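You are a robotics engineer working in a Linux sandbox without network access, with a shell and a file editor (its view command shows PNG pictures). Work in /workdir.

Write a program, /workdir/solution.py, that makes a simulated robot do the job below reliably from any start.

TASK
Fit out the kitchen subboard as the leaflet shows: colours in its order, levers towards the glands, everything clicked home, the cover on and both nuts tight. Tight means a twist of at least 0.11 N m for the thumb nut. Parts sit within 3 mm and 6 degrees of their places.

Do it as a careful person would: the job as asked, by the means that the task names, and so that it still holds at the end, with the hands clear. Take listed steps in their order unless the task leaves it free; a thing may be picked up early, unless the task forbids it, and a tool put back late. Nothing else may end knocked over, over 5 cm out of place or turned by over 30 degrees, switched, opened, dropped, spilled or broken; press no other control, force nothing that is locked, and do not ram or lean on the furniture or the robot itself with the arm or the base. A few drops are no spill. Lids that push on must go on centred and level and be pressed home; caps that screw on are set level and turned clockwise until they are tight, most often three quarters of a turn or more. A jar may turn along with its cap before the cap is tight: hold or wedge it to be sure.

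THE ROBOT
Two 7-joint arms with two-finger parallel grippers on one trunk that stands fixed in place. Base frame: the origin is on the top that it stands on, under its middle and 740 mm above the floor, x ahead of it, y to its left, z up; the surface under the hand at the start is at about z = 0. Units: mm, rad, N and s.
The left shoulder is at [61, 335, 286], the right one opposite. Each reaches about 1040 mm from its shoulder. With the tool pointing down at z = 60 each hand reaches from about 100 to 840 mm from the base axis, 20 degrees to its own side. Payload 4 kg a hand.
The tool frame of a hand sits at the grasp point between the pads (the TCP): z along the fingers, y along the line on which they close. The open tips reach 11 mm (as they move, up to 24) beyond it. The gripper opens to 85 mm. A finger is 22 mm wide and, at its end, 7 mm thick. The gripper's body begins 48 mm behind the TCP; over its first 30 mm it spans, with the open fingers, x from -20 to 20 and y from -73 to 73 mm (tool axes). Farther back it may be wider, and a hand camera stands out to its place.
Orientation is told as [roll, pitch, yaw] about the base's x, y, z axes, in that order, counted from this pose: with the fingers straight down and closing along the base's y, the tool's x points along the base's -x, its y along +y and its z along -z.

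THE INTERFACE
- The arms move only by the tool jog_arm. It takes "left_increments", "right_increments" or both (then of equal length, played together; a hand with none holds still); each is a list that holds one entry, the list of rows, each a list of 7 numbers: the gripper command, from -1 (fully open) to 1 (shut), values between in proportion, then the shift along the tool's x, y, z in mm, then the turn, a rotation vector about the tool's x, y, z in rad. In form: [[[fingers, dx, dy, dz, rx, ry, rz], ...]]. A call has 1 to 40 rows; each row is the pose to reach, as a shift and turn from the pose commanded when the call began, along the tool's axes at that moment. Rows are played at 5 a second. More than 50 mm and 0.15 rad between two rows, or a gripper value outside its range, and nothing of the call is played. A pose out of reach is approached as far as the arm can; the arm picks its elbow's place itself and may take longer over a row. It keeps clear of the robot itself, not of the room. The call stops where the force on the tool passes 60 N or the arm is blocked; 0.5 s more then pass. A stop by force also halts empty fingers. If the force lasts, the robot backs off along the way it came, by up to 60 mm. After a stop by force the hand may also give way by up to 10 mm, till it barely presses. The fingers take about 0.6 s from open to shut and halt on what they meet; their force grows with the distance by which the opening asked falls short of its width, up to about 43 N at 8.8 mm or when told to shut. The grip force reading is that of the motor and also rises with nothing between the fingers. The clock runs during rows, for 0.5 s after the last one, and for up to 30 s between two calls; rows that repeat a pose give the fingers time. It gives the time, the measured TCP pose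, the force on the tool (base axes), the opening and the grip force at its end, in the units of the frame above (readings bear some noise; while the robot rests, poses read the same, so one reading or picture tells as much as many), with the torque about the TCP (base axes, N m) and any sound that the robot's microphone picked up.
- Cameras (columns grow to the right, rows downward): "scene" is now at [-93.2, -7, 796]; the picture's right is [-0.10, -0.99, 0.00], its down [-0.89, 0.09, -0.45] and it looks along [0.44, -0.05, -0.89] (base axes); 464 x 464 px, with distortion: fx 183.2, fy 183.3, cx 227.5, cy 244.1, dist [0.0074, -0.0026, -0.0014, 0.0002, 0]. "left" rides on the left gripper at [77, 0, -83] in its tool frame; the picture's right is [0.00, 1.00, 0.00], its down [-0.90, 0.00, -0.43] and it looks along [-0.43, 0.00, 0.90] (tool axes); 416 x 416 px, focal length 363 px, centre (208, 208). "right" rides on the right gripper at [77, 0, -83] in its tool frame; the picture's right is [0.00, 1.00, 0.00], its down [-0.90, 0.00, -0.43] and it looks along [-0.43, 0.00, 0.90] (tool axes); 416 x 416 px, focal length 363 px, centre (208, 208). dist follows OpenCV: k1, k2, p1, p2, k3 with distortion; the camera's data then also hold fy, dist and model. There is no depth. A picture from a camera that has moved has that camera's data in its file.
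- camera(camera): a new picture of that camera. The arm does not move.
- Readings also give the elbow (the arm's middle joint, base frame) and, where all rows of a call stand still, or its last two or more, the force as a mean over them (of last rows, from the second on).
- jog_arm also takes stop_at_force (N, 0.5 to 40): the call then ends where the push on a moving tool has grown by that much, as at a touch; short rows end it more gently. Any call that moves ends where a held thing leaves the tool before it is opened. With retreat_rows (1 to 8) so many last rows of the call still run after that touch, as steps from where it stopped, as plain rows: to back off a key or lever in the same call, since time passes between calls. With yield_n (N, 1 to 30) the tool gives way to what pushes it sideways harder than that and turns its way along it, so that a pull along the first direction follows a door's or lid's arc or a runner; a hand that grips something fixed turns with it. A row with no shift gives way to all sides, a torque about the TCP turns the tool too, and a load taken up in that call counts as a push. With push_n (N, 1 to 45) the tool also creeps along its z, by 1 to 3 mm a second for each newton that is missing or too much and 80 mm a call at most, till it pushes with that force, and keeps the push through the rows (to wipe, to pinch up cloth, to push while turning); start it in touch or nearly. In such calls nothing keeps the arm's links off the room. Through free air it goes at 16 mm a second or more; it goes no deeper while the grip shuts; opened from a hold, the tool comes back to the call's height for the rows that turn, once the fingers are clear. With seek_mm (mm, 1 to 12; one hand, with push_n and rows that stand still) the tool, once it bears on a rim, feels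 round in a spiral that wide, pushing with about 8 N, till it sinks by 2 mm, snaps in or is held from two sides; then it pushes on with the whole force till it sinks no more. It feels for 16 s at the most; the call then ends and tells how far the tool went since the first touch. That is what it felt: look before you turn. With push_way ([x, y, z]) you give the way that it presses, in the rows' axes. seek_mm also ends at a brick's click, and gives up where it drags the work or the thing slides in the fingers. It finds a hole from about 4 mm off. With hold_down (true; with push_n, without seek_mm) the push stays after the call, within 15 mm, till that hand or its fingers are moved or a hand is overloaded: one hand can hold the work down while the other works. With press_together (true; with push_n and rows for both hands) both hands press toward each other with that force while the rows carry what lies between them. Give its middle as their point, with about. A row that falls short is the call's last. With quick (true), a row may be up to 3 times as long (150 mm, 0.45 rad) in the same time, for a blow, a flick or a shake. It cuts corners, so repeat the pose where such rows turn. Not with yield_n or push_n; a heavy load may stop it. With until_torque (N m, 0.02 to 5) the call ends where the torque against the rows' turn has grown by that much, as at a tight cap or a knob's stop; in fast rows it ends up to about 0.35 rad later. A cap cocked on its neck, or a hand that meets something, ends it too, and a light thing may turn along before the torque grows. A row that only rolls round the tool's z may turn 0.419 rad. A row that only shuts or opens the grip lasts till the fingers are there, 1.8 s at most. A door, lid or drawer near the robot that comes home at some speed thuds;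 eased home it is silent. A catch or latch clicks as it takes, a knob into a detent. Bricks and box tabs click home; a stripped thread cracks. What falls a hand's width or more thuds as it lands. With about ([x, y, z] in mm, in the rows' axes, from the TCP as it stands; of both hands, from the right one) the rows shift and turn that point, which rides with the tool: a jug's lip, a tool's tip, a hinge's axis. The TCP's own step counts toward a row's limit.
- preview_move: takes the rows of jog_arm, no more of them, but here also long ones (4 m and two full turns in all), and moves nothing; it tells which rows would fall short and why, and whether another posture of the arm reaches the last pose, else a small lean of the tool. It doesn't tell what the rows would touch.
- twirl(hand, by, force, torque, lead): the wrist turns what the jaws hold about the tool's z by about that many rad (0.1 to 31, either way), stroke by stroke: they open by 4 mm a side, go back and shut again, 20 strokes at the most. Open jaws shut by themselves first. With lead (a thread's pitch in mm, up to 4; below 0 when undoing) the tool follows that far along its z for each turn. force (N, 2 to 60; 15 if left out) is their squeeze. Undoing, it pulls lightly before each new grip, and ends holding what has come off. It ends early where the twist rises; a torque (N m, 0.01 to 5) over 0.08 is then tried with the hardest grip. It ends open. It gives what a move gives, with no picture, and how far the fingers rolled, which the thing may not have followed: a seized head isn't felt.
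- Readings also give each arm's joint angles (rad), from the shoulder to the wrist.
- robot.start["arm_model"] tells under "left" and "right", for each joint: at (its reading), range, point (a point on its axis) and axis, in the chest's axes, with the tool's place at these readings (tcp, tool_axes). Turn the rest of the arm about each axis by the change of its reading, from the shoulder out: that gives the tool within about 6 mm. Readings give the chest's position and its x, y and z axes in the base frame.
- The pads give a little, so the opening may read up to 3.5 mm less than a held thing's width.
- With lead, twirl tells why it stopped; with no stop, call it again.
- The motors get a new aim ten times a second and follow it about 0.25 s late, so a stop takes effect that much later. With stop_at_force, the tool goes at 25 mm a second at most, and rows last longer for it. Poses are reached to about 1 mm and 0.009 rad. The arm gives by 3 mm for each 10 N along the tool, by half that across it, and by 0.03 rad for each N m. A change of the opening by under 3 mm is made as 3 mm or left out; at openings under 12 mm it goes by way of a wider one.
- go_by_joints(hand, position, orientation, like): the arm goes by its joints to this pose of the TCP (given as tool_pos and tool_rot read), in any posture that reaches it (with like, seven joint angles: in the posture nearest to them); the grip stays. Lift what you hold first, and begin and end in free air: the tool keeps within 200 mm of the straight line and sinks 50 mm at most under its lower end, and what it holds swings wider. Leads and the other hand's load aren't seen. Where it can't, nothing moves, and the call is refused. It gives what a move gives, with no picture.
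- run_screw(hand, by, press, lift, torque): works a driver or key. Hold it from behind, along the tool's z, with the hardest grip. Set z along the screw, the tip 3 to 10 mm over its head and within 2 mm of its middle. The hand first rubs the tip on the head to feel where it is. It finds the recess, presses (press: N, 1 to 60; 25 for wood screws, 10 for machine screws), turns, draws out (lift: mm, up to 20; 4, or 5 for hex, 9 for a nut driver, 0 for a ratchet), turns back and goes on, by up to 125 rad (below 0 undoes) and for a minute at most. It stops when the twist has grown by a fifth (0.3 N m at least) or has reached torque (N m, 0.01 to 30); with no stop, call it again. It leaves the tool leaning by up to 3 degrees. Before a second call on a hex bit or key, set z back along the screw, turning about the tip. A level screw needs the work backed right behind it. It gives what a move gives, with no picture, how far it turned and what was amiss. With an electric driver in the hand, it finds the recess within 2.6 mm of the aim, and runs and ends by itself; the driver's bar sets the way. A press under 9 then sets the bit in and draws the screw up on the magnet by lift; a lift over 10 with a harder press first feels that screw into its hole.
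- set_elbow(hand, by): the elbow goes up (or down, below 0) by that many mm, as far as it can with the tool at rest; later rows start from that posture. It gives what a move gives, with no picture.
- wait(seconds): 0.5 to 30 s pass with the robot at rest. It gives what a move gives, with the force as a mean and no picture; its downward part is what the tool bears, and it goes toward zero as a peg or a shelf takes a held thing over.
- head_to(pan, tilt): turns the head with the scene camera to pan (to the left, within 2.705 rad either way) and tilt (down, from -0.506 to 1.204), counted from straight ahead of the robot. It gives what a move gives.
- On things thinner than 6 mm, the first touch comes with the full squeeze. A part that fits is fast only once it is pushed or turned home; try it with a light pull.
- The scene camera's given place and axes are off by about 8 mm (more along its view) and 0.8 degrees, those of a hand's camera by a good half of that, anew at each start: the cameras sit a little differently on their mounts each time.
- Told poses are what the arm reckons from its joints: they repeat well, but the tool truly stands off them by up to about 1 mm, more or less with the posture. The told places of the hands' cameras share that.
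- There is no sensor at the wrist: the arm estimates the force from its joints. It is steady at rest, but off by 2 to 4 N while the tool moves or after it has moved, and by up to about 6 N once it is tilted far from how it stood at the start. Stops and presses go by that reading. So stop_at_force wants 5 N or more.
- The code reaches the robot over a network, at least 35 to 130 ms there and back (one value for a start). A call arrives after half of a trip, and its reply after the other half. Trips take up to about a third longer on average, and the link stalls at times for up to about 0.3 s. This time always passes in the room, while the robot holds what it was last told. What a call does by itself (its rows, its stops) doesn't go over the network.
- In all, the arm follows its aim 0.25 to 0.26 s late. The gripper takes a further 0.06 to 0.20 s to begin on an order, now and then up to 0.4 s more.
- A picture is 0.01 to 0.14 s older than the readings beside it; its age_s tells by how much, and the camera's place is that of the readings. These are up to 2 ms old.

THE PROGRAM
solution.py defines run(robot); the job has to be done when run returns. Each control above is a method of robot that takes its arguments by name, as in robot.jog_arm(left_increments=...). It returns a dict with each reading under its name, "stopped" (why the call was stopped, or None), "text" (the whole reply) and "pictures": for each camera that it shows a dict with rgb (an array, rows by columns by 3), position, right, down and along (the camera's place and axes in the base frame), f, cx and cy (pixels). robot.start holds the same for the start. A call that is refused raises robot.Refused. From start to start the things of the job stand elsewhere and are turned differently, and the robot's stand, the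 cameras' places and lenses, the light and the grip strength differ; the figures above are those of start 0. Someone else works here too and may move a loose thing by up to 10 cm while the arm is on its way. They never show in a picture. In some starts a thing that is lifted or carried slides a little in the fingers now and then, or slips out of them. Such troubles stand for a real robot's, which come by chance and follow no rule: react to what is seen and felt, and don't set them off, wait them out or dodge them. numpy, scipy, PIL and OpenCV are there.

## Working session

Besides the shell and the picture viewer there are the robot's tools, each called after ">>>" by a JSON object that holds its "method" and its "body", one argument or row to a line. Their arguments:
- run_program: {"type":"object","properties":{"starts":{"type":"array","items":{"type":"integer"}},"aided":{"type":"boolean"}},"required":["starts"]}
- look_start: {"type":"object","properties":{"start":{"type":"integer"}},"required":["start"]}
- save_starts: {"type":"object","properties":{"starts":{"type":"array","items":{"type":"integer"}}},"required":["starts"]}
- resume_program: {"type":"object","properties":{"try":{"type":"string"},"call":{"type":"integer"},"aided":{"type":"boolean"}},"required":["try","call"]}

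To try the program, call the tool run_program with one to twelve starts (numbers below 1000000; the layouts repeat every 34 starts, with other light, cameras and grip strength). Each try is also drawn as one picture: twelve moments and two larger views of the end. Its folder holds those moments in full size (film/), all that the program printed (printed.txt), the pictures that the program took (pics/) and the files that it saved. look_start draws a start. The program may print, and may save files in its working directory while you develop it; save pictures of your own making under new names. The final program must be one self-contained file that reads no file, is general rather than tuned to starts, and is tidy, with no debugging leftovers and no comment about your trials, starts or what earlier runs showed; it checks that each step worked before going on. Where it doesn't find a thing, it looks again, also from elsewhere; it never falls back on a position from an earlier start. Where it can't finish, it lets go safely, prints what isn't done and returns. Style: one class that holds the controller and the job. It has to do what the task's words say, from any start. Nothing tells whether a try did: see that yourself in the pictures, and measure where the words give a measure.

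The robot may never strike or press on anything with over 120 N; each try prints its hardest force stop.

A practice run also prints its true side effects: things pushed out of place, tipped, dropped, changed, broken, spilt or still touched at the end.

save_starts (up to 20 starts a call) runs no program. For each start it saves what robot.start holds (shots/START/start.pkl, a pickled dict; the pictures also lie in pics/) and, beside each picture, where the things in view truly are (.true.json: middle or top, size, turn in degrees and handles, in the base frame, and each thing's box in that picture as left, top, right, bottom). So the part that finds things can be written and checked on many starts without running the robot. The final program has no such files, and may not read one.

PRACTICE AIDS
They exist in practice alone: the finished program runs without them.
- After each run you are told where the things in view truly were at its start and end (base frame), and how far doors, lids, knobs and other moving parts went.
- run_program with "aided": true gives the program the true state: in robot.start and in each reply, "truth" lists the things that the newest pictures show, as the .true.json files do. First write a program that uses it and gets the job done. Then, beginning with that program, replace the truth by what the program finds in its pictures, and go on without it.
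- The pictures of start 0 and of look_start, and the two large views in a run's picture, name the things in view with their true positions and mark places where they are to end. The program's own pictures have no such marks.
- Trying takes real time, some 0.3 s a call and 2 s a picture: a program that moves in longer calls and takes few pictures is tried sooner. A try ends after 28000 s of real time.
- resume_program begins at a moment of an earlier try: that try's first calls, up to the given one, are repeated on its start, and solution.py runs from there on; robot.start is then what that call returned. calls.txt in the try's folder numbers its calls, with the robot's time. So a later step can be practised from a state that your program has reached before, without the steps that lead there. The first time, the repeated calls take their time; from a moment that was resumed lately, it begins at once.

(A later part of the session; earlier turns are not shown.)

```bash
cd /workdir; cat dev/src/00_head.py dev/src/10_shapes.py dev/src/20_robot.py
```

```text
"""Fits out the kitchen subboard: bars, glands, rail modules, end bracket, cover and nuts.

The head camera finds the enclosure and the leaflet. Each hand camera is calibrated on the
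enclosure and then finds the parts by matching their shapes. Every part is looked at closely,
stood up or moved to an open spot if need be, measured in the fingers, fitted by touch and checked.

Lengths are in mm and poses are 4 x 4 matrices, in the base frame unless said otherwise. The
enclosure's own frame has x along the rail, y from the glands to the bar holders, and z up.
"""
import itertools
import math
from contextlib import suppress
from functools import lru_cache
from types import SimpleNamespace as Record

import cv2
import numpy as np
from scipy.ndimage import maximum_filter1d
from scipy.sparse.csgraph import dijkstra
from scipy.spatial.distance import cdist
from scipy.spatial.transform import Rotation

# ------------------------------------------------------------------------------------- geometry

X, Y, Z = np.eye(3)
TOOL_DOWN = np.diag([-1.0, 1.0, -1.0, 1.0])
MOST_PLANES = 14


def pose(position=(0, 0, 0), turn=(0, 0, 0)):
    """A pose from a position and a rotation vector."""
    result = np.eye(4)
    result[:3, :3] = cv2.Rodrigues(np.asarray(turn, float))[0]
    result[:3, 3] = position
    return result


def turned(axis, angle):
    return pose(turn=axis * angle)


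def inverse(frame):
    result = np.eye(4)
    result[:3, :3] = frame[:3, :3].T
    result[:3, 3] = -frame[:3, 3] @ frame[:3, :3]
    return result


def moved(frame, points):
    return np.asarray(points) @ frame[:3, :3].T + frame[:3, 3]


def turn_of(frame):
    return Rotation.from_matrix(frame[:3, :3]).as_rotvec()


def apart(first, second):
    """The distance and the angle between two poses."""
    cosine = (np.sum(first[:3, :3] * second[:3, :3]) - 1) / 2
    return math.dist(first[:3, 3], second[:3, 3]), math.acos(min(1.0, max(-1.0, cosine)))


def wrapped(angle):
    return (angle + math.pi) % math.tau - math.pi


def between(start, end, step, angle_step=0.14):
    """Poses on the straight way from one pose to another, without the first."""
    distance, angle = apart(start, end)
    count = max(1, math.ceil(max(distance / step, angle / angle_step)))
    shift, turn = (end - start)[:3, 3], turn_of(inverse(start) @ end)
    return [pose(share * shift) @ start @ pose(turn=share * turn) for share in np.arange(1, count + 1) / count]


def grid(*axes):
    return np.stack(np.meshgrid(*axes, indexing="ij"), -1).reshape(-1, len(axes))


def prism(outline, span, paint, axis=2):
    """A solid: the convex hull of an outline, drawn out along an axis."""
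    ring = cv2.convexHull(np.float32(outline))[:, 0].astype(float)
    order = ([2, 0, 1], [0, 2, 1], [0, 1, 2])[axis]
    low, high = (np.c_[ring, np.full(len(ring), end)][:, order] for end in sorted(span))
    middle, along = (low + high).mean(0) / 2, np.eye(3)[axis]
    normals = np.vstack([-along, along, np.cross(np.roll(low, -1, 0) - low, along)])
    anchors = np.vstack([low[0], high[0], low])
    normals *= np.sign(((anchors - middle) * normals).sum(1))[:, None]
    normals /= np.linalg.norm(normals, axis=1)[:, None]
    bevels = np.delete(np.vstack([np.eye(3), -np.eye(3)]), (axis, axis + 3), 0)
    planes = np.vstack([np.c_[normals, (normals * anchors).sum(1)], np.c_[bevels, (low @ bevels.T).max(0)]])
    edges = np.stack([np.vstack([low, high, low]),
                      np.vstack([np.roll(low, -1, 0), np.roll(high, -1, 0), high])], 1)
    return Record(planes=planes, corners=np.vstack([low, high]), edges=edges, paint=paint)


def block(x, y, z, paint):
    """A solid box. Each side is a pair of limits, or a number for a span around zero."""
    x, y, z = (side if isinstance(side, tuple) else (-side, side) for side in (x, y, z))
    return prism(list(itertools.product(x, y)), z, paint)


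def chamfered(solid, insets):
    """A box that tapers from its underside down to z = 0, by some insets in x and y."""
    ring = solid.corners[:4]
    foot = (ring - np.sign(ring - ring.mean(0)) * (*insets, 0)) * (1, 1, 0)
    normals = np.cross(np.roll(foot, -1, 0) - foot, ring - foot)
    normals *= -np.sign(normals[:, 2:]) / np.linalg.norm(normals, axis=1)[:, None]
    edges = np.stack([np.vstack([foot, foot]), np.vstack([np.roll(foot, -1, 0), ring])], 1)
    return Record(planes=np.vstack([(0, 0, -1, 0), solid.planes[1:], np.c_[normals, (normals * foot).sum(1)]]),
                  corners=np.vstack([foot, solid.corners]), edges=np.vstack([edges, solid.edges]), paint=solid.paint)


def column(x, y, radius, z, paint):
    angles = np.arange(12) * math.tau / 12
    return prism(np.c_[x + radius * np.cos(angles), y + radius * np.sin(angles)], z, paint)


def body_of(solids):
    """Solids stacked into arrays for casting rays."""
    centres = np.array([solid.corners.mean(0) for solid in solids])
    return Record(
        planes=np.array([np.resize(solid.planes, (MOST_PLANES, 4)) for solid in solids]),
        paints=np.array([solid.paint for solid in solids]), centres=centres,
        radii=np.array([np.linalg.norm(solid.corners - centre, axis=1).max()
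                        for solid, centre in zip(solids, centres)]))


def placed(frame, body):
    normals = body.planes[..., :3] @ frame[:3, :3].T
    planes = np.dstack([normals, body.planes[..., 3] + normals @ frame[:3, 3]])
    return Record(planes=planes, paints=body.paints, centres=moved(frame, body.centres),
                  radii=body.radii)


def grown(body, margin):
    return Record(planes=body.planes + (0, 0, 0, margin), paints=body.paints, centres=body.centres,
                  radii=body.radii + 2 * margin)


def joined(bodies):
    return Record(**{name: np.concatenate([getattr(body, name) for body in bodies])
                     for name in ("planes", "paints", "centres", "radii")})


def beam(start, end, radius):
    """A round bar between two points, as a body."""
    way = np.subtract(end, start)
    length = np.linalg.norm(way)
    axis = np.cross(Z, way) + 1e-9 * X
    frame = pose(start, axis / np.linalg.norm(axis) * math.acos(way[2] / length))
    return placed(frame, body_of([column(0, 0, radius, (0, length), OTHER)]))


def cast(body, origins, rays, margin=0.0):
    """Where unit rays first meet a body grown by a margin: distance, paint and face normal."""
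    origins, rays = np.broadcast_arrays(origins, rays)
    ahead = rays @ body.centres.T - (rays * origins).sum(1)[:, None]
    squared = (body.centres ** 2).sum(1) - 2 * origins @ body.centres.T
    squared += (origins ** 2).sum(1)[:, None] - ahead ** 2
    ray, solid = np.nonzero(squared < (body.radii + 2 * margin + 0.1) ** 2)
    planes = body.planes[solid]
    slope = np.einsum("nkj,nj->nk", planes[..., :3], rays[ray])
    slope[abs(slope) < 1e-9] = 1e-9
    steps = (planes[..., 3] + margin - np.einsum("nkj,nj->nk", planes[..., :3], origins[ray])) / slope
    entries = np.where(slope < 0, steps, -np.inf)
    entry, leave = entries.max(1), np.where(slope > 0, steps, np.inf).min(1)
    hits = np.nonzero((entry < leave) & (leave > 0))[0]
    hits = hits[np.argsort(-entry[hits])]
    distance, paint = np.full(len(rays), 1e6), np.full(len(rays), TABLE)
    normal = np.zeros((len(rays), 3))
    distance[ray[hits]] = np.maximum(entry[hits], 0)
    paint[ray[hits]] = body.paints[solid[hits]]
    normal[ray[hits]] = planes[hits, entries[hits].argmax(1), :3]
    return distance, paint, normal


def gaps(body, points, reach=30.0):
    """How far each point is from a body, up to reach; below zero inside it."""
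    squared = (points ** 2).sum(1)[:, None] - 2 * points @ body.centres.T + (body.centres ** 2).sum(1)
    point, solid = np.nonzero(squared < (body.radii + reach) ** 2)
    planes = body.planes[solid]
    beyond = np.einsum("nkj,nj->nk", planes[..., :3], points[point]) - planes[..., 3]
    result = np.full(len(points), float(reach))
    np.minimum.at(result, point, beyond.max(1))
    return result


def heights(body, points, margin):
    """How high a body grown by a margin reaches over or under each point; 0 on the bare table."""
    return np.maximum(2000 - cast(body, points * (1, 1, 0) + 2000 * Z, -Z, margin)[0], 0)


def along_edges(solids, spacing):
    """Points spread along the edges of solids, and the edges' directions there."""
    edges = np.vstack([solid.edges for solid in solids])
    ways = edges[:, 1] - edges[:, 0]
    lengths = np.linalg.norm(ways, axis=1)
    counts = np.round(lengths / spacing + 0.25).astype(int)
    index = np.repeat(np.arange(len(edges)), counts)
    shares = np.concatenate([(np.arange(count) + 0.5) / max(count, 1) for count in counts])
    return edges[index, 0] + ways[index] * shares[:, None], ways[index] / lengths[index, None]


def outline_points(solids, spacing):
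    return np.vstack([along_edges(solids, spacing)[0]] + [solid.corners for solid in solids])


# ---------------------------------------------------------------------------------------- shapes

TABLE, WHITE, GREY, DARK, BRASS, RED, GREEN, BLUE, YELLOW, ORANGE, TINT, OTHER, STEEL = range(13)
COLOUR_NAMES = {None: "", DARK: "black ", RED: "red ", GREEN: "green ", BLUE: "blue ",
                YELLOW: "yellow ", ORANGE: "orange "}
SIDES = (-1, 1)
TABLE_X, TABLE_Y = (-700, 700), (-400, 480)
NOTCHES, HOLDERS, STUDS = (-63, -21, 21, 63), {BLUE: -42, GREEN: 42}, ((-116, -64), (116, 64))
CLICK_FORCE = 45


def shape(name, solids, spacing, grips=(), ups=(Z,), tints=(None,), folds=1):
    """A thing's model, with its origin under its middle.

    grips: the face pairs that may be pinched, as (axis, limits in x, y and z).
    ups: its axes that may point up when it lies on the table.
    tints: the colours that its TINT solids come in. folds: its symmetry about z.
    """
    corners = np.vstack([solid.corners for solid in solids])
    low, high = corners.min(0), corners.max(0)
    return Record(name=name, body=body_of(solids), edges=along_edges(solids, spacing),
                  outline=outline_points(solids, 3 * spacing), low=low, high=high,
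                  middle=(low + high) / 2, radius=np.linalg.norm(high - low) / 2, tints=tints,
                  grips=[(axis, np.array(limits, float)) for axis, *limits in grips], folds=folds,
                  ups=ups, spacing=spacing, photographed=False,
                  symmetries=[turned(Z, math.tau * k / folds) for k in range(folds)])


def rail_feet(half, outer, paint):
    outline = ((17.8, 5), (17.8, 1.5), (19.3, 0), (outer - 1.5, 0), (outer, 1.5), (outer, 5))
    return [prism([(side * y, z) for y, z in outline], (-half, half), paint, 0) for side in SIDES]


def module_shape(name, half, lever, label, tints):
    width = (-half, half)
    solids = [block(half, 42.5, (5, 49), WHITE), block(half, 22.3, (48, 68), WHITE),
              block(lever, (-17, -7.5), (68, 76), TINT), block(half - 1.2, label, (67, 68.1), TINT),
              block(half - 1.2, (-18, 1), (67, 68.1), DARK)] + rail_feet(half, 42.5, WHITE)
    grips = [(1, width, (-22.3, 22.3), (49, 68)), (0, width, (-22.3, 22.3), (20, 68)),
             (0, width, (-42.5, 42.5), (5, 49))]
    grips += [(2, width, ends, (0, 49)) for ends in ((-42.5, -23), (23, 42.5))]
    return shape(name, solids, 2, grips, (Z, X, -X, Y, -Y), tints)


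def enclosure_shape():
    solids = [block(140, 90, (0, 4), GREY), block(140, (87, 90), (0, 30), GREY),
              block(140, (-90, -87), (0, 10), GREY), block(131.5, 12.5, (0, 5), OTHER),
              block((-118, -108.5), 22, (8.5, 40), GREY), block(108, (-57, -45), (0, 4.2), WHITE)]
    cuts = [-140] + [x + side * 11.3 for x in NOTCHES for side in SIDES] + [140]
    solids += [block(span, (-90, -87), (0, 30), GREY) for span in zip(cuts[::2], cuts[1::2])]
    for side in SIDES:
        solids += [block((side * 137, side * 140), 90, (0, 30), GREY),
                   block(131.5, (side * 12.5, side * 17.5), (10.5, 11.5), OTHER)]
        solids += [block((side * 140, side * 157), (y - 12, y + 12), (0, 4), GREY) for y in (-60, 60)]
    for colour, x in HOLDERS.items():
        solids += [block((x - 31.6, x + 31.6), (51.4, 72.6), (0, 18), GREY),
                   block((x - 20, x + 20), (58, 66), (17, 18.1), colour)]
        for side in SIDES:
            solids.append(block((x + side * 28.5, x + side * 31.6), (51.4, 72.6), (0, 22), GREY))
            solids += [block((x + side * 12, x + side * 31.6), y, (0, 22), GREY)
                       for y in ((51.4, 54.5), (69.5, 72.6))]
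    for x, y in STUDS:
        solids += [column(x, y, 8.1, (0, 57), GREY), column(x, y, 2.8, (57, 71.5), OTHER)]
    return shape("enclosure", solids, 4)


def cover_shape():
    solids = []
    for side in SIDES:
        solids += [block(140, (side * 23.3, side * 90), (29.5, 32.5), WHITE),
                   block((side * 109, side * 140), 90, (29.5, 32.5), WHITE),
                   block(140, (side * 87, side * 90), (0, 32.5), WHITE),
                   block((side * 137, side * 140), 90, (0, 32.5), WHITE),
                   block(29, (side * 47.2, side * 57.2), (32.5, 46), WHITE),
                   column(side * 116, side * 64, 3.9, (31, 32.6), OTHER)]
    ribs = [(1, (-29, 29), ends, (32.5, 46)) for ends in ((-57.2, -47.2), (47.2, 57.2))]
    return shape("cover", solids, 5, ribs, folds=2)


def gland_shape():
    solids = [chamfered(block(10.7, 2.9, (2.5, 20), DARK), (1.9, 0.9))]
    solids += [chamfered(block(14, (side * 1.85, side * 5.5), (2.5, 20), DARK), (0.5, 0.9)) for side in SIDES]
    grips = [(axis, (-14, 14), (-5.5, 5.5), (0, 20)) for axis in (1, 0, 2)]
    return shape("gland", solids, 1.5, grips, (Z, Y, X, -Z), folds=2)


ENCLOSURE, COVER, GLAND = enclosure_shape(), cover_shape(), gland_shape()
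BREAKER = module_shape("breaker", 8.75, 5.8, (10.5, 21), (GREEN, BLUE, ORANGE, YELLOW))
MODULE = module_shape("module", 17.75, 15, (13.8, 20.8), (RED, DARK))
BAR = shape("bar", [chamfered(block(28, 7, (1.5, 13), TINT), (0.9, 0.8)), block(26, 4, (13, 21), BRASS)]
            + [column(x, 0, 3.9, (20, 21.1), STEEL) for x in range(-20, 21, 10)], 2,
            [(axis, (-28, 28), (-7, 7), (0, 13)) for axis in (1, 0)]
            + [(2, (-26, 26), (-4, 4), (0, 21))], (Z, Y, -Z), (BLUE, GREEN), folds=2)
BRACKET = shape("end bracket",
                [block(5, 26, (5, 34), GREY), column(0, 0, 3.7, (33, 34.1), STEEL)] + rail_feet(5, 26, GREY), 2,
                [(axis, (-5, 5), (-26, 26), (0, 34)) for axis in (1, 0)] + [(2, (-5, 5), (-17.8, 17.8), (5, 34))]
                + [(2, (-5, 5), ends, (0, 34)) for ends in ((-26, -17.8), (17.8, 26))], (Z, X, Y, -Z), folds=2)
NUT = shape("thumb nut", [column(0, 0, 12.9, (5, 16), DARK), column(0, 0, 8, (0, 5), DARK),
                          column(0, 0, 3.2, (-0.1, 16.1), OTHER)], 1.5,
            [(1, (-6, 6), (-12.5, 12.5), (5, 16)), (2, (-7, 7), (-7, 7), (0, 16))], (Z, X, -Z), folds=12)
LEAFLET = shape("leaflet", [prism([(0, 0), (4, 0), (153, 263), (149, 265)], (-210, 210), WHITE, 0),
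                            block(210, (0, 193), (0, 3), WHITE)]
                + [prism([(6, 3), (180, 3), (130, 220)], (x - 1, x + 1), WHITE, 0) for x in (-145, 145)], 10)
KINDS = (COVER, MODULE, BREAKER, BAR, BRACKET, NUT, GLAND)
WALLS = body_of([block((-800, -750), 1500, (-100, 1500), OTHER), block(1500, (480, 530), (-100, 1500), OTHER)])
TABLE_TOP = body_of([block(1500, 1500, (-200, 0), TABLE)])


def leaflet_steps():
    """The parts in the leaflet's order, each with its seat in the enclosure's frame.

    entry: how far over its seat a part is still clear. aside: how far to the right it comes down.
    early: how far over its seat it may bear at most when it is in line. force: what takes it home.
    """
    def step(model, tint, place, entry, early, force, aside=0.0):
        return Record(shape=model, tint=tint, seat=pose(place), entry=entry, early=early, force=force, aside=aside)

    steps = [step(BAR, tint, (x, 62, 18), 7, 2.4, CLICK_FORCE) for tint, x in HOLDERS.items()]
    steps += [step(GLAND, None, (x, -88.5, 10), 23, 2.8, 25) for x in NOTCHES]
    row = [(MODULE, RED, 36), (MODULE, DARK, 36)]
    row += [(BREAKER, tint, 18) for tint in (GREEN, GREEN, BLUE, BLUE, BLUE, ORANGE, YELLOW, YELLOW)]
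    left = -108
    for model, tint, width in row + [(BRACKET, None, 10.5)]:
        steps.append(step(model, tint, (left + width / 2, 0, 6.5), 8, 2.8, CLICK_FORCE, aside=3))
        left += width
    steps.append(step(COVER, None, (0, 0, 30), 19, 2.8, 20))
    return steps + [step(NUT, None, (x, y, 62.5), 12, 5.9, 15) for x, y in STUDS]


# ----------------------------------------------------------------------------------------- robot

SHOULDERS = {"left": np.array([61.0, 335.0, 286.0]), "right": np.array([61.0, -335.0, 286.0])}
MIRROR = {"left": 1, "right": -1}
UPPER_ARM, FOREARM, HAND_LENGTH = 421.0, 314.4, 309.5
NEAREST_WRIST, FARTHEST_WRIST = 252.0, 722.0
WIDEST_OPENING = 85.0
MAST = np.array([(0, 0, 90), (-160, 0, 780)])
TRUNK = joined([body_of([block((-105, 70), 28, (84, 103), OTHER)]), beam(*MAST, 17),
                beam((0, 0, 0), (0, 0, 85), 45), beam((-72, 0, 85), (-72, 0, 127), 18)]
               + [beam((60, 330 * side, 0), (60, 330 * side, 220), 49) for side in SIDES]
               + [body_of([block((10, 60), (299 * side, 361 * side), (0, 105), WHITE) for side in SIDES])]
               + [beam(shoulder - 70 * Z, shoulder + 50 * Z, 58) for shoulder in SHOULDERS.values()])


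def tip_reach(opening):
    """How far the fingertips stand out beyond the TCP."""
    return 57.15 * math.sqrt(1 - (opening / 114.3 - 0.0924) ** 2) - 32.4


@lru_cache(None)
def hand_model(opening):
    """The gripper with its camera and wrist, in the tool frame."""
    tip, pad = tip_reach(opening), opening / 2
    fingers = []
    links = [block(20, 22, (-100, -48), OTHER), column(0, 0, 40, (-170, -99), OTHER),
             column(0, 0, 48, (-350, -170), OTHER), block((-56, -32), 19, (-119, -79), OTHER),
             block((66, 99), 14, (-114, -81), OTHER), block((35, 85), 46, (-166, -141), OTHER)]
    knuckle = [(pad + 1, tip - 37), (pad + 13, tip - 37), (pad + 31, tip - 43),
               (max(pad + 31, 66), -60), (68, -93), (6, -93)]
    for side in SIDES:
        fingers += [block(11, (side * pad, side * (pad + 7.5)), (tip - 37.5, tip), OTHER),
                    block(11, (side * (pad + 7), side * (pad + 12.5)), (tip - 37, tip - 7), OTHER)]
        links.append(prism([(side * y, z) for y, z in knuckle], (-19.5, 19.5), OTHER, 0))
    tips = outline_points(fingers, 5)
    return Record(body=body_of(fingers + links), fingers=body_of(fingers + links[-2:]),
                  corners=outline_points(fingers + links[-2:], 99), sparse=outline_points(fingers + links, 99),
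                  points=np.vstack([tips, outline_points(links[-2:], 9),
                                    outline_points(links[:-2], 24)]))


def postures(hand, tools):
    """For tool poses: joint angles with the elbow up, how far within the arm's limits, points along the forearm."""
    wrists = tools[:, :3, 3] - HAND_LENGTH * tools[:, :3, 2] - SHOULDERS[hand]
    span, bearing = np.linalg.norm(wrists, axis=1), np.arctan2(wrists[:, 1], wrists[:, 0])
    bend = np.arccos(np.clip((span ** 2 - UPPER_ARM ** 2 - FOREARM ** 2) / (2 * UPPER_ARM * FOREARM), -1, 1))
    slope = np.arccos(wrists[:, 2] / span)
    lean = slope - np.arctan2(FOREARM * np.sin(bend), UPPER_ARM + FOREARM * np.cos(bend))
    forearms = Rotation.from_euler("ZY", np.c_[bearing, lean + bend]).as_matrix()
    local = forearms.transpose(0, 2, 1) @ tools[:, :3, :3]
    swing, pitch = np.arctan2(local[:, 1, 2], local[:, 0, 2]), np.arccos(np.clip(local[:, 2, 2], -1, 1))
    roll = np.arctan2(-local[:, 2, 1], local[:, 2, 0])
    play = np.min([2.85 - abs(bearing), 1.9 - abs(swing), pitch - 0.2, 1.9 - pitch, 2.8 - abs(roll)], 0)
    links = SHOULDERS[hand] + wrists - np.linspace(0, FOREARM, 6)[:, None, None] * forearms[:, :, 2]
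    to_mast = np.hypot(links[..., 0] - np.interp(links[..., 2], MAST[:, 2], MAST[:, 0]), links[..., 1]).min(0)
    ease = np.min([span - NEAREST_WRIST, FARTHEST_WRIST - span, 150 * play, to_mast - 80], 0)
    side = MIRROR[hand]
    return np.c_[-side * bearing, lean, 0 * lean, bend, side * swing, pitch, side * roll], ease, links


def roomy(hand, tools, around):
    """Which of some tool poses an arm can take, clear of the tall things and the other arm around it."""
    _, ease, links = postures(hand, tools)
    points = hand_model(60).sparse[::3] @ tools[:, :3, :3].transpose(0, 2, 1) + tools[:, None, :3, 3]
    to_tall, to_rival = (gaps(body, links.reshape(-1, 3), 90).reshape(links.shape[:2]).min(0)
                         for body in (around.tall, around.rival))
    to_hand = gaps(around.rival, points.reshape(-1, 3), 50).reshape(points.shape[:2]).min(1)
    return (ease > 0) & (to_tall > 62) & (to_rival > 85) & (to_hand > 42)


def arm_body(hand, elbow, tool, gripper):
    """An arm as a body, with a given one for its gripper."""
    return joined([beam(SHOULDERS[hand], elbow, 55), beam(elbow, moved(tool, -HAND_LENGTH * Z), 50),
                   placed(tool, gripper)])


def chain_of(model, chest):
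    """An arm's joints and tool in the base frame, from the robot's own model of it."""
    tool = pose(model["tcp"])
    tool[:3, :3] = Rotation.from_matrix(np.transpose(model["tool_axes"])).as_matrix()
    return Record(at=np.array(model["at"]), points=moved(chest, model["point"]), tool=chest @ tool,
                  axes=np.array(model["axis"]) @ chest[:3, :3].T)


def limbs(chain, angles):
    """The shoulder, the elbow, the wrist and the tool's pose for some joint angles."""
    frame, joints = np.eye(4), []
    for point, axis, change in zip(chain.points, chain.axes, angles - chain.at):
        joints.append(moved(frame, point))
        frame = frame @ pose(point, axis * change) @ pose(-point)
    return joints[1], joints[3], joints[5], frame @ chain.tool


def drawn_in(hand, bearing, yaw=None, radius=280, height=340):
    """An upright tool pose close to the shoulder; with no yaw, the camera faces outward."""
    position = SHOULDERS[hand] * (1, 1, 0) + (radius * math.cos(bearing), radius * math.sin(bearing), height)
    return pose(position, Z * (bearing + math.pi if yaw is None else yaw)) @ TOOL_DOWN


def bearing_of(hand, tool):
    """The direction of a tool's wrist from the shoulder, and the tool's yaw."""
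    dx, dy, _ = tool[:3, 3] - HAND_LENGTH * tool[:3, 2] - SHOULDERS[hand]
    return math.atan2(dy, dx), math.atan2(-tool[0, 1], tool[1, 1])
```

```bash
cd /workdir; sed -n 1,480p dev/src/50_job.py
```

```text
# ------------------------------------------------------------------------------------------- job

MOST_VIEWS = 20
NUT_TORQUE = 0.3
# What ends an attempt: a check that fails, or a reckoning that has nothing to go on.
TROUBLES = (RuntimeError, ValueError, IndexError)


def require(condition, trouble):
    """Ends the attempt at hand unless something holds."""
    if not condition:
        raise RuntimeError(trouble)


def name_of(thing):
    return COLOUR_NAMES[thing.tint] + thing.shape.name


def bodies_of(things):
    return [placed(thing.pose, thing.shape.body) for thing in things]


def is_sure(thing):
    return thing.inspected or thing.score > 0.42


class Fitter:
    """The controller and the job."""

    def __init__(self, robot):
        self.robot = robot
        self.reading = dict(robot.start)
        chest = pose(self.reading["chest position"])
        chest[:3, :3] = np.transpose(self.reading["chest axes"])
        self.arms = [Record(hand=hand, chain=chain_of(self.reading["arm_model"][hand], chest), aim=self.tool(hand),
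                            mount=None, opening=WIDEST_OPENING, held=None, exit=[], parked=False, setbacks=[])
                     for hand in SHOULDERS]
        self.enclosure = self.leaflet = self.cells = self.unseen = self.outlooks = None
        self.steps = leaflet_steps()
        self.seated, self.loose, self.glimpses, self.last_seen, self.last_slip = [], [], [], [], []
        self.empty_places, self.spots_tried, self.click_heights = [], [], []
        self.catches, self.random = 0, np.random.default_rng(0)

    # ---- readings and short moves

    def call(self, control, **arguments):
        try:
            reply = getattr(self.robot, control)(**arguments)
        except self.robot.Refused as refusal:
            raise RuntimeError(f"the robot refused {control}") from refusal
        self.reading.update(reply)
        sounds = reply.get("heard") or ""
        self.catches += sounds.count("snap") - sounds.count("pop")
        return reply

    def tool(self, hand):
        """The measured pose of a hand."""
        tool = pose(self.reading[hand + "_tool_pos"])
        tool[:3, :3] = Rotation.from_euler("xyz", self.reading[hand + "_tool_rot"]).as_matrix()
        return tool @ TOOL_DOWN

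    def width(self, arm):
        """The measured opening of a hand."""
        return min(self.reading[arm.hand + "_gripper_width"], WIDEST_OPENING)

    def check_load(self, arm):
        """Ends the attempt if what a hand held has slipped out or toppled in the fingers."""
        if not (held := arm.held):
            return
        if self.reading["stopped"] if held.rough else self.width(arm) < held.width - 5:
            self.call("wait", seconds=1)  # the fingers may still be shutting
        if self.width(arm) < 4:
            self.last_slip = [self.tool(arm.hand)[:3, 3]]
            self.last_seen += self.last_slip
            arm.held = None
            raise RuntimeError(f"the {name_of(held)} slipped out")
        if not held.rough and self.width(arm) < held.width - 5:
            held.rough = True
            raise RuntimeError(f"the {name_of(held)} has toppled in the fingers")

    def follow(self, arm, poses, rest=1, **options):
        """Moves a hand straight through poses. Returns whether it got to the last one without a stop."""
        rows = [row for leg in zip([arm.aim] + poses, poses) for row in between(*leg, 30)] + poses[-1:] * rest
        steps = [inverse(arm.aim) @ row for row in rows[:40]]
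        grip = 1 - 2 * arm.opening / WIDEST_OPENING
        increments = [[grip, *step[:3, 3].tolist(), *turn_of(step).tolist()] for step in steps]
        stopped = self.call("jog_arm", **{arm.hand + "_increments": [increments]}, **options)["stopped"]
        arm.aim, arm.parked = self.tool(arm.hand), False
        distance, angle = apart(poses[-1], arm.aim)
        if not stopped and distance < 1.8 and angle < 0.016:
            error = inverse(poses[-1]) @ arm.aim
            arm.aim = poses[-1] @ pose(0.3 * error[:3, 3], 0.3 * turn_of(error))
        self.check_load(arm)
        return not stopped and distance < 4 and angle < 0.04

    def set_opening(self, arm, opening):
        if opening != arm.opening:
            arm.opening = min(opening, WIDEST_OPENING)
            self.follow(arm, [arm.aim])

    def creep(self, arm, poses):
        """Moves a hand through poses near other things, and ends the attempt where it is held up."""
        arrived = self.follow(arm, poses, stop_at_force=10)
        if not arrived and math.dist(arm.aim[:3, 3], poses[-1][:3, 3]) > 3:
            arm.setbacks.append(poses[-1])
            raise RuntimeError("the hand was held up on its way")

    def withdraw(self, arm):
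        """Takes a hand back up from among the things on the table."""
        higher = [tool for tool in arm.exit if tool[2, 3] > arm.aim[2, 3] + 1]
        if higher:
            self.follow(arm, higher)
        arm.exit = []

    def settle(self, arm, frame):
        """Brings what a hand holds to a pose as exactly as the arm can."""
        goal, corners = frame @ inverse(arm.held.pose), arm.held.shape.outline
        for _ in range(2):
            arm.aim = self.tool(arm.hand)
            errors = moved(arm.aim @ arm.held.pose, corners) - moved(frame, corners)
            if abs(errors[:, :2]).max() < 0.6:
                return
            self.follow(arm, [goal], stop_at_force=10)

    def new_clicks(self):
        """How many more catches were heard to shut than the seated parts have."""
        return self.catches - sum(part.step.force == CLICK_FORCE for part in self.seated)

    def press(self, arm, step, seat):
        """Presses a load down, harder and harder as long as it stands in line. Returns whether it went home."""
        highest = step.early + (np.median(self.click_heights) if self.click_heights else 1)
        for force in [*range(15, step.force, 10), step.force]:
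            self.follow(arm, [arm.aim], rest=8, push_n=force, push_way=(-arm.aim[2, :3]).tolist())
            in_line = self.height_over(arm, seat) < highest
            if self.new_clicks() > 0 or not in_line:
                break
            if force == CLICK_FORCE:
                self.follow(arm, [pose(-depth * Z) @ arm.aim for depth in (1, 2, 3)], rest=4)
        for _ in range(4):
            left = self.reading[arm.hand + "_wrist_force"][2]
            if left > 6:
                self.follow(arm, [pose(0.27 * left * Z) @ arm.aim])
        if self.new_clicks() > 0:
            self.click_heights.append(self.height_over(arm, seat))
        return self.new_clicks() > 0 if step.force == CLICK_FORCE else in_line

    # ---- the room

    def body(self, things):
        """The robot's trunk, the enclosure with what is in it, the leaflet and some loose things."""
        return joined([TRUNK] + bodies_of([self.enclosure, self.leaflet] + self.seated + things))

    def others(self, thing):
        return [other for other in self.loose if other is not thing]

    def scene(self, loose, slack=0.0, rough=False):
        """All that a hand must keep clear of, grown by margins, with points along its edges.

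        For a rough move the margins are smaller, and the load may brush all but the robot.
        """
        slack += 0.5 * rough
        things = [(thing, 1.2 - slack) for thing in [self.enclosure] + self.seated]
        things += [(self.leaflet, (1.5 if rough else 8) - slack)] + [(thing, 3 - slack) for thing in loose]
        bodies = [grown(placed(thing.pose, thing.shape.body), margin) for thing, margin in things]
        bodies += [grown(TRUNK, 7 - slack), grown(TABLE_TOP, 1 - slack), grown(placed(self.enclosure.pose, WALLS), 20)]
        return Record(body=joined(bodies), bare=TRUNK if rough else self.body(loose), rail=self.enclosure.pose[:3, 0],
                      around={arm.hand: self.around(arm) for arm in self.arms},
                      points=np.vstack([moved(thing.pose, thing.shape.outline) for thing, _ in things]),
                      margins=np.concatenate([np.full(len(thing.shape.outline), margin) for thing, margin in things]))

    def arm_now(self, arm, whole=True):
        """An arm as it stands, with its whole hand or only the fingers."""
        hand = hand_model(round(self.width(arm)))
        return arm_body(arm.hand, self.reading[arm.hand + "_elbow"], self.tool(arm.hand),
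                        hand.body if whole else hand.fingers)

    def around(self, arm):
        """What stands in an arm's way high over the table: the tall things, and the other arm where it waits."""
        other = next(other for other in self.arms if other is not arm)
        home = self.home(other)
        elbow = postures(other.hand, home[None])[2][-1, 0]
        return Record(tall=self.tall_things(), rival=arm_body(other.hand, elbow, home, hand_model(85).body))

    def home(self, arm):
        """Where a hand waits: folded away to its own side, as far as the walls allow."""
        goals = [drawn_in(arm.hand, MIRROR[arm.hand] * angle, radius=280 if angle > 0.8 else 210)
                 for angle in np.radians(np.arange(-25, 96, 10))]
        walls = placed(self.enclosure.pose, WALLS)
        room = [gaps(walls, moved(goal, hand_model(85).sparse)).min() > 20 for goal in goals[1:]]
        return goals[(room + [False]).index(False)]

    def tall_things(self):
        things = [self.leaflet] + [thing for thing in self.loose if thing.stray]
        return joined([TRUNK, placed(self.enclosure.pose, WALLS)] + bodies_of(things))

    def on_free_table(self, points):
        """Which points lie over the table, beside the enclosure and the leaflet."""
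        x, y, _ = moved(inverse(self.enclosure.pose), points).T
        across, back, _ = moved(inverse(self.leaflet.pose), points).T
        inside = (TABLE_X[0] < x) & (x < TABLE_X[1]) & (TABLE_Y[0] < y) & (y < TABLE_Y[1] - 10)
        return inside & ((abs(x) > 140) | (abs(y) > 90)) & ((abs(across) > 210) | (back < 0) | (back > 193))

    # ---- long moves

    def leeway(self, arm, angles, world):
        """How much room an arm and its load have to spare at some joint angles."""
        shoulder, elbow, wrist, tool = limbs(arm.chain, angles)
        points = hand_model(round(arm.held.width if arm.held else arm.opening)).sparse
        if arm.held:
            points = np.vstack([points, moved(arm.held.pose, arm.held.shape.outline)])
        points = moved(tool, points)
        upper_arm, forearm = np.linspace(shoulder, elbow, 10), np.linspace(elbow, wrist, 8)
        to_own_arm = np.linalg.norm(points[::4, None] - upper_arm[:7], axis=2).min()
        to_links = gaps(world, np.vstack([upper_arm[5:], forearm]), 90).min()
        return min(points[:, 2].min() - TRAVEL_HEIGHT, gaps(world, points).min() - 15, to_links - 58, to_own_arm - 75)

    def waypoints(self, arm, goal, start, end, extra):
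        """Postures that may help an arm from one to another: raised, drawn in, and some taken at random."""
        tools = [pose(lift * Z) @ tool for tool in (arm.aim, goal) for lift in (50, 120, 220)]
        for share, lift in itertools.product((1 / 3, 1 / 2, 2 / 3), (5, 30)):
            tool = limbs(arm.chain, start + share * (end - start))[3]
            tools.append(pose((arm.aim + share * (goal - arm.aim) - tool)[2, 3] * Z + lift * Z) @ tool)
        ends = [bearing_of(arm.hand, tool) for tool in (arm.aim, goal)]
        for bearing, yaw in ends + [np.mean(ends, 0)]:
            tools += [drawn_in(arm.hand, bearing, yaw + turn, *place) for turn in (-1.5, 0, 1.5, 3)
                      for place in ((190, 300), (290, 340), (330, 170), (480, 200), (430, 380))]
        for share in self.random.uniform(-0.4, 1.4, extra).clip(0, 1):
            change = self.random.normal((0, -0.25, 0, 0, 0, 0, 0), (0.25, 0.25, 0, 0.3, 0.3, 0.3, 0.3))
            tools.append(limbs(arm.chain, start + share * (end - start) + change)[3])
        angles, ease, _ = postures(arm.hand, np.array(tools))
        return angles[ease > 0]

    def route(self, arm, goal, extra=0):
        """Joint angles that lead an arm to a pose, with nothing in the way from each to the next."""
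        world = joined([self.tall_things()] + [self.arm_now(other) for other in self.arms if other is not arm])
        start, end = np.array(self.reading[arm.hand + "_joint angles"]), postures(arm.hand, goal[None])[0][0]
        least = min(self.leeway(arm, start, world), self.leeway(arm, end, world), 0) - 3
        nodes = np.array([start, end] + [row for row in self.waypoints(arm, goal, start, end, extra)
                                         if self.leeway(arm, row, world) > least])
        changes = abs(nodes[:, None] - nodes)
        levels = np.array([limbs(arm.chain, row)[3][2, 3] for row in nodes]) * bool(arm.held)
        costs = changes.max(2) + 0.15 * changes.sum(2) + 0.3 + abs(levels[:, None] - levels) / 150

        @lru_cache(None)
        def is_clear(first, second):
            rows = np.linspace(nodes[first], nodes[second], math.ceil(changes[first, second].max() / 0.06) + 1)
            return all(self.leeway(arm, row, world) > least for row in rows)

        while (onward := dijkstra(costs, indices=1, return_predecessors=True)[1])[0] >= 0:
            path = [0]
            while path[-1] != 1:
                path.append(onward[path[-1]])
            blocked = next((leg for leg in zip(path, path[1:]) if not is_clear(*leg)), None)
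            if not blocked:
                return nodes[path]
            costs[blocked] = costs[blocked[::-1]] = np.inf
        if not extra:
            return self.route(arm, goal, 120)
        arm.setbacks.append(goal)
        raise RuntimeError("no clear way for the arm was found")

    def reach(self, arm, angles, tool=None, splits=3):
        """Moves an arm to some joint angles; in halves if the robot won't go there in one sweep."""
        tool = limbs(arm.chain, angles)[3] if tool is None else tool
        orientation = Rotation.from_matrix((tool @ TOOL_DOWN)[:3, :3]).as_euler("xyz")
        try:
            self.call("go_by_joints", hand=arm.hand, position=tool[:3, 3].tolist(),
                      orientation=orientation.tolist(), like=angles.tolist())
        except RuntimeError:
            half_way = (angles + self.reading[arm.hand + "_joint angles"]) / 2
            return splits and self.reach(arm, half_way, None, splits - 1) and self.reach(arm, angles, tool, splits - 1)
        arm.aim, arm.parked = self.tool(arm.hand), False
        self.check_load(arm)
        distance, angle = apart(tool, arm.aim)
        return distance < 5 and angle < 0.05

    def swing(self, arm, goal):
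        """Takes a hand through free air to a pose, by its joints."""
        route, stations = self.route(arm, goal), []
        for first, second in zip(route, route[1:]):
            count = max(1, math.ceil(max(abs(second - first)[:2].max(), abs(second - first)[4] / 1.5) / 1.2))
            stations += list(np.linspace(first, second, count + 1)[1:])
        if not (all(self.reach(arm, angles) for angles in stations[:-1]) and self.reach(arm, stations[-1], goal)):
            arm.setbacks.append(goal)
            raise RuntimeError("the arm didn't get where it should")

    def travel(self, arm, goal):
        """Takes a hand to a pose, with the other arm out of the way."""
        for other in self.arms:
            if other is not arm:
                self.park(other)
        self.swing(arm, goal)

    def park(self, arm):
        if not arm.parked:
            self.swing(arm, self.home(arm))
            arm.parked = True

    def seconds_to(self, arm, angles):
        """About how long an arm takes to get to each of some postures."""
        changes = abs(angles - self.reading[arm.hand + "_joint angles"]).max(1)
        return 6 + changes / 0.35 + 15 * arm.parked

    # ---- looking

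    def picture(self, arm):
        """A view from a hand's camera."""
        view = view_of(self.call("camera", camera=arm.hand)["pictures"][arm.hand])
        view.tool = self.tool(arm.hand)
        if arm.mount is None:
            arm.mount = inverse(view.tool) @ view.camera
            arm.lens = Record(focal=view.focal, centre=view.centre, size=view.size)
        view.camera, view.lens = view.tool @ arm.mount, arm.lens
        view.colours = np.float32(view.rgb) @ OPPONENTS.T
        arms = [self.arm_now(other, whole=other is not arm) for other in self.arms]
        view.robot = depth_map(view, joined([TRUNK] + arms), 3)
        return view

    def viewpoints(self, arm, points, distances, slants, turns):
        """Tool poses from which a hand's camera has one of some points in the middle of its picture."""
        tools, around = [], self.around(arm)
        for point, distance, slant, turn in itertools.product(points, distances, slants, range(turns)):
            tool = turned(Z, turn * math.tau / turns) @ turned(Y, 0.4445 - slant) @ TOOL_DOWN
            camera = tool @ NOMINAL_MOUNT
            tools.append(pose(point - distance * camera[:3, 2] - camera[:3, 3]) @ tool)
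        tools = np.array(tools)
        tools = tools[(postures(arm.hand, tools)[1] > 10) & roomy(arm.hand, tools, around)]
        hands = ((tool, moved(tool, hand_model(85).sparse)) for tool in tools)
        return [tool for tool, hand in hands if hand[:, 2].min() > HOVER_HEIGHT and gaps(around.tall, hand).min() > 25]

    def look_from(self, arm, tool):
        """A view from a tool pose; None if the arm can't get there."""
        try:
            self.set_opening(arm, WIDEST_OPENING)
            self.travel(arm, tool)
        except RuntimeError:
            return None
        return self.picture(arm)

    def find_enclosure(self):
        """Finds the enclosure and the leaflet with the head camera."""
        view = view_of(self.call("camera", camera="scene")["pictures"]["scene"])
        found = spot_enclosure(view)
        choices = [(*spot_leaflet(view, way), way) for way in (found, found @ turned(Z, math.pi))]
        _, leaflet, enclosure = max(choices, key=lambda choice: choice[0])
        self.enclosure, self.leaflet = Record(shape=ENCLOSURE, pose=enclosure), Record(shape=LEAFLET, pose=leaflet)

    def calibrate(self, arm):
        """Finds a hand camera's true mount, its colour cast and the enclosure's pose from views that differ much."""
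        middle = moved(self.enclosure.pose, 20 * Z)
        tools = np.array(self.viewpoints(arm, [middle], (270, 370), (-0.25, 0, 0.25, 0.45, 0.7), 16))
        cameras = tools @ NOMINAL_MOUNT
        tools = tools[cast(self.tall_things(), cameras[:, :3, 3], cameras[:, :3, 2], 25)[0] > 380]
        traits = np.c_[tools[:, :3, 0], 1.6 * tools[:, :3, 2], tools[:, 2, 3] / 200]
        chosen, views = [tools[:, 2, 2].argmin()], []
        for count in (7, 11, 16):
            while len(chosen) < count:
                chosen.append(np.linalg.norm(traits[:, None] - traits[chosen], axis=2).min(1).argmax())
            left = list(tools[chosen[len(views):]])
            while left:
                nearest = self.seconds_to(arm, postures(arm.hand, np.array(left))[0]).argmin()
                views.append(self.look_from(arm, left.pop(nearest)))
            usable = [view for view in views if view]
            first = calibrated(usable, arm.mount, self.enclosure.pose)
            if second := first and calibrated(usable, *first):
                arm.mount, self.enclosure.pose = second
                tones = [table_tones(view, self.enclosure.pose, self.body([])) for view in usable]
                arm.lens.table_tone = np.median(np.vstack(tones), 0)
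                return usable
        raise RuntimeError(f"the {arm.hand} camera didn't find the enclosure")

    def first_views(self):
        """Finds the enclosure with the head camera, turned elsewhere if need be, and then with the hands' cameras."""
        for arm in self.arms:
            goal = drawn_in(arm.hand, *bearing_of(arm.hand, arm.aim), height=380)
            self.follow(arm, [pose((380 - arm.aim[2, 3]) * Z) @ arm.aim, goal])
        for pan in (0.3, -0.3, 0):
            try:
                self.find_enclosure()
                return [view for arm in self.arms for view in self.calibrate(arm)]
            except TROUBLES as trouble:
                self.note(trouble)
            for arm in self.arms:
                self.park(arm)
            self.call("head_to", pan=pan, tilt=1.05)
        raise RuntimeError("the enclosure wasn't found")

    def survey(self):
        """Finds the enclosure, the leaflet and the parts."""
        views = self.first_views()
        near = [view for view in views if in_sight(view, moved(self.leaflet.pose, LEAFLET.outline)).mean() > 0.12]
        if near:
            shifts, turns = np.arange(-24, 25, 2), np.radians(np.arange(-4, 4.1, 0.5))
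            frame = best_nearby(near, LEAFLET, self.leaflet.pose, shifts, turns)
            self.leaflet.pose = fitted(near, LEAFLET, frame, (6, 4, 2))
        cells = moved(self.enclosure.pose, grid(np.arange(-660, 661, 40), np.arange(-380, 441, 40), [15]))
        self.cells = cells[self.on_free_table(cells)]
        self.unseen = np.ones(len(self.cells))
        self.outlooks = [self.outlooks_of(arm) for arm in self.arms]
        for count in range(len(views)):
            self.take_stock(views[:count + 1])
        self.explore(40, views, [])

    def covered(self, view, world):
        """Which cells of the table a view shows well."""
        rays = view.camera[:3, 3] - self.cells
        steep = rays[:, 2] > 0.72 * np.linalg.norm(rays, axis=1)
        seen = steep & within(view, projected(view, self.cells), 25)
        seen[seen] = in_sight(view, self.cells[seen], world)
        return seen

    def outlooks_of(self, arm):
        """Poses from which a hand may look over the table, and the cells that each shows."""
        points = moved(self.enclosure.pose, grid(np.linspace(-560, 560, 9), np.linspace(-300, 340, 6), [0]))
        tools = np.array(self.viewpoints(arm, points, (330, 440), (0.05, 0.3, 0.55), 6))
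        angles, world, cells = postures(arm.hand, tools)[0], grown(self.tall_things(), 6), []
        for tool, row in zip(tools, angles):
            shoulder, elbow, wrist, _ = limbs(arm.chain, row)
            own = [beam(shoulder, elbow, 60), beam(elbow, wrist, 55), placed(tool, hand_model(85).fingers)]
            view = Record(camera=tool @ arm.mount, robot=NO_ROBOT, **vars(arm.lens))
            cells.append(self.covered(view, joined([world] + own)))
        return Record(arm=arm, tools=tools, angles=angles, cells=np.array(cells, np.float32))

    def take_stock(self, views, doubted=None):
        """Brings the map of loose things, and of what has been looked at, up to date with the last of some views.

        A thing that isn't found again stays, unless the bare table shows in its place or it lies where a
        doubted one did.
        """
        view, fixed = views[-1], self.body([])
        prepare(view, self.enclosure.pose)
        expected, kept = [], []
        for thing in self.loose:
            weak = not thing.stray and (doubted is not None and overlap(thing, doubted) or is_gone(view, thing, fixed))
            if weak or not thing.stray and in_sight(view, moved(thing.pose, thing.shape.outline), fixed).mean() > 0.7:
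                expected.append((thing, weak))
            else:
                kept.append(thing)
        found, glimpses = sightings(views, self.body(kept), self.on_free_table, [thing for thing, _ in expected])
        for thing, weak in expected:
            again = [other for other in found if overlap(other, thing)]
            for other in again:
                if other.shape is thing.shape:
                    other.tint, other.inspected = other.tint or thing.tint, thing.inspected
                    other.score = max(other.score, thing.score)
            if not again and weak:
                self.last_seen.append(middle_of(thing))
            elif not again:
                kept.append(thing)
        self.loose = kept + found
        self.glimpses += [thing for thing in glimpses if thing.score > 0.2]
        self.unseen[self.covered(view, fixed)] *= 0.25

    def candidates(self, step):
        """The loose things that may serve for a step, the surest first."""
        things = [thing for thing in self.loose if thing.shape is step.shape and thing.tint == step.tint]
        return sorted(things, key=lambda thing: -thing.score)

    def missing(self):
        """The steps for which no part is known."""
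        names = [name_of(step) for step in self.steps]
        known = [name_of(thing) for thing in self.loose if is_sure(thing)]
        return [step for k, step in enumerate(self.steps) if known.count(names[k]) < names[:k + 1].count(names[k])]

    def forget(self, thing):
        """Takes a thing off the map, so that it is looked for anew."""
        self.loose = self.others(thing)
        self.last_seen.append(middle_of(thing))

    def leads(self, glimpses):
        """The things on the map, or among some glimpses, that may be missing parts; the likeliest first."""
        things = self.loose + [thing for thing in glimpses if not any(overlap(thing, other) for other in self.loose)]
        things = [thing for step in self.missing() for thing in things
                  if thing.shape is step.shape and not thing.inspected
                  and (thing.tint is None if step.tint != thing.tint else not is_sure(thing))]
        return sorted(things, key=lambda thing: -thing.score)

    def explore(self, most_views, views, places):
        """Looks over the table till all parts are known, first near some places. Adds to the views so far."""
        distances = np.linalg.norm(self.cells - self.enclosure.pose[:3, 3], axis=1)
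```

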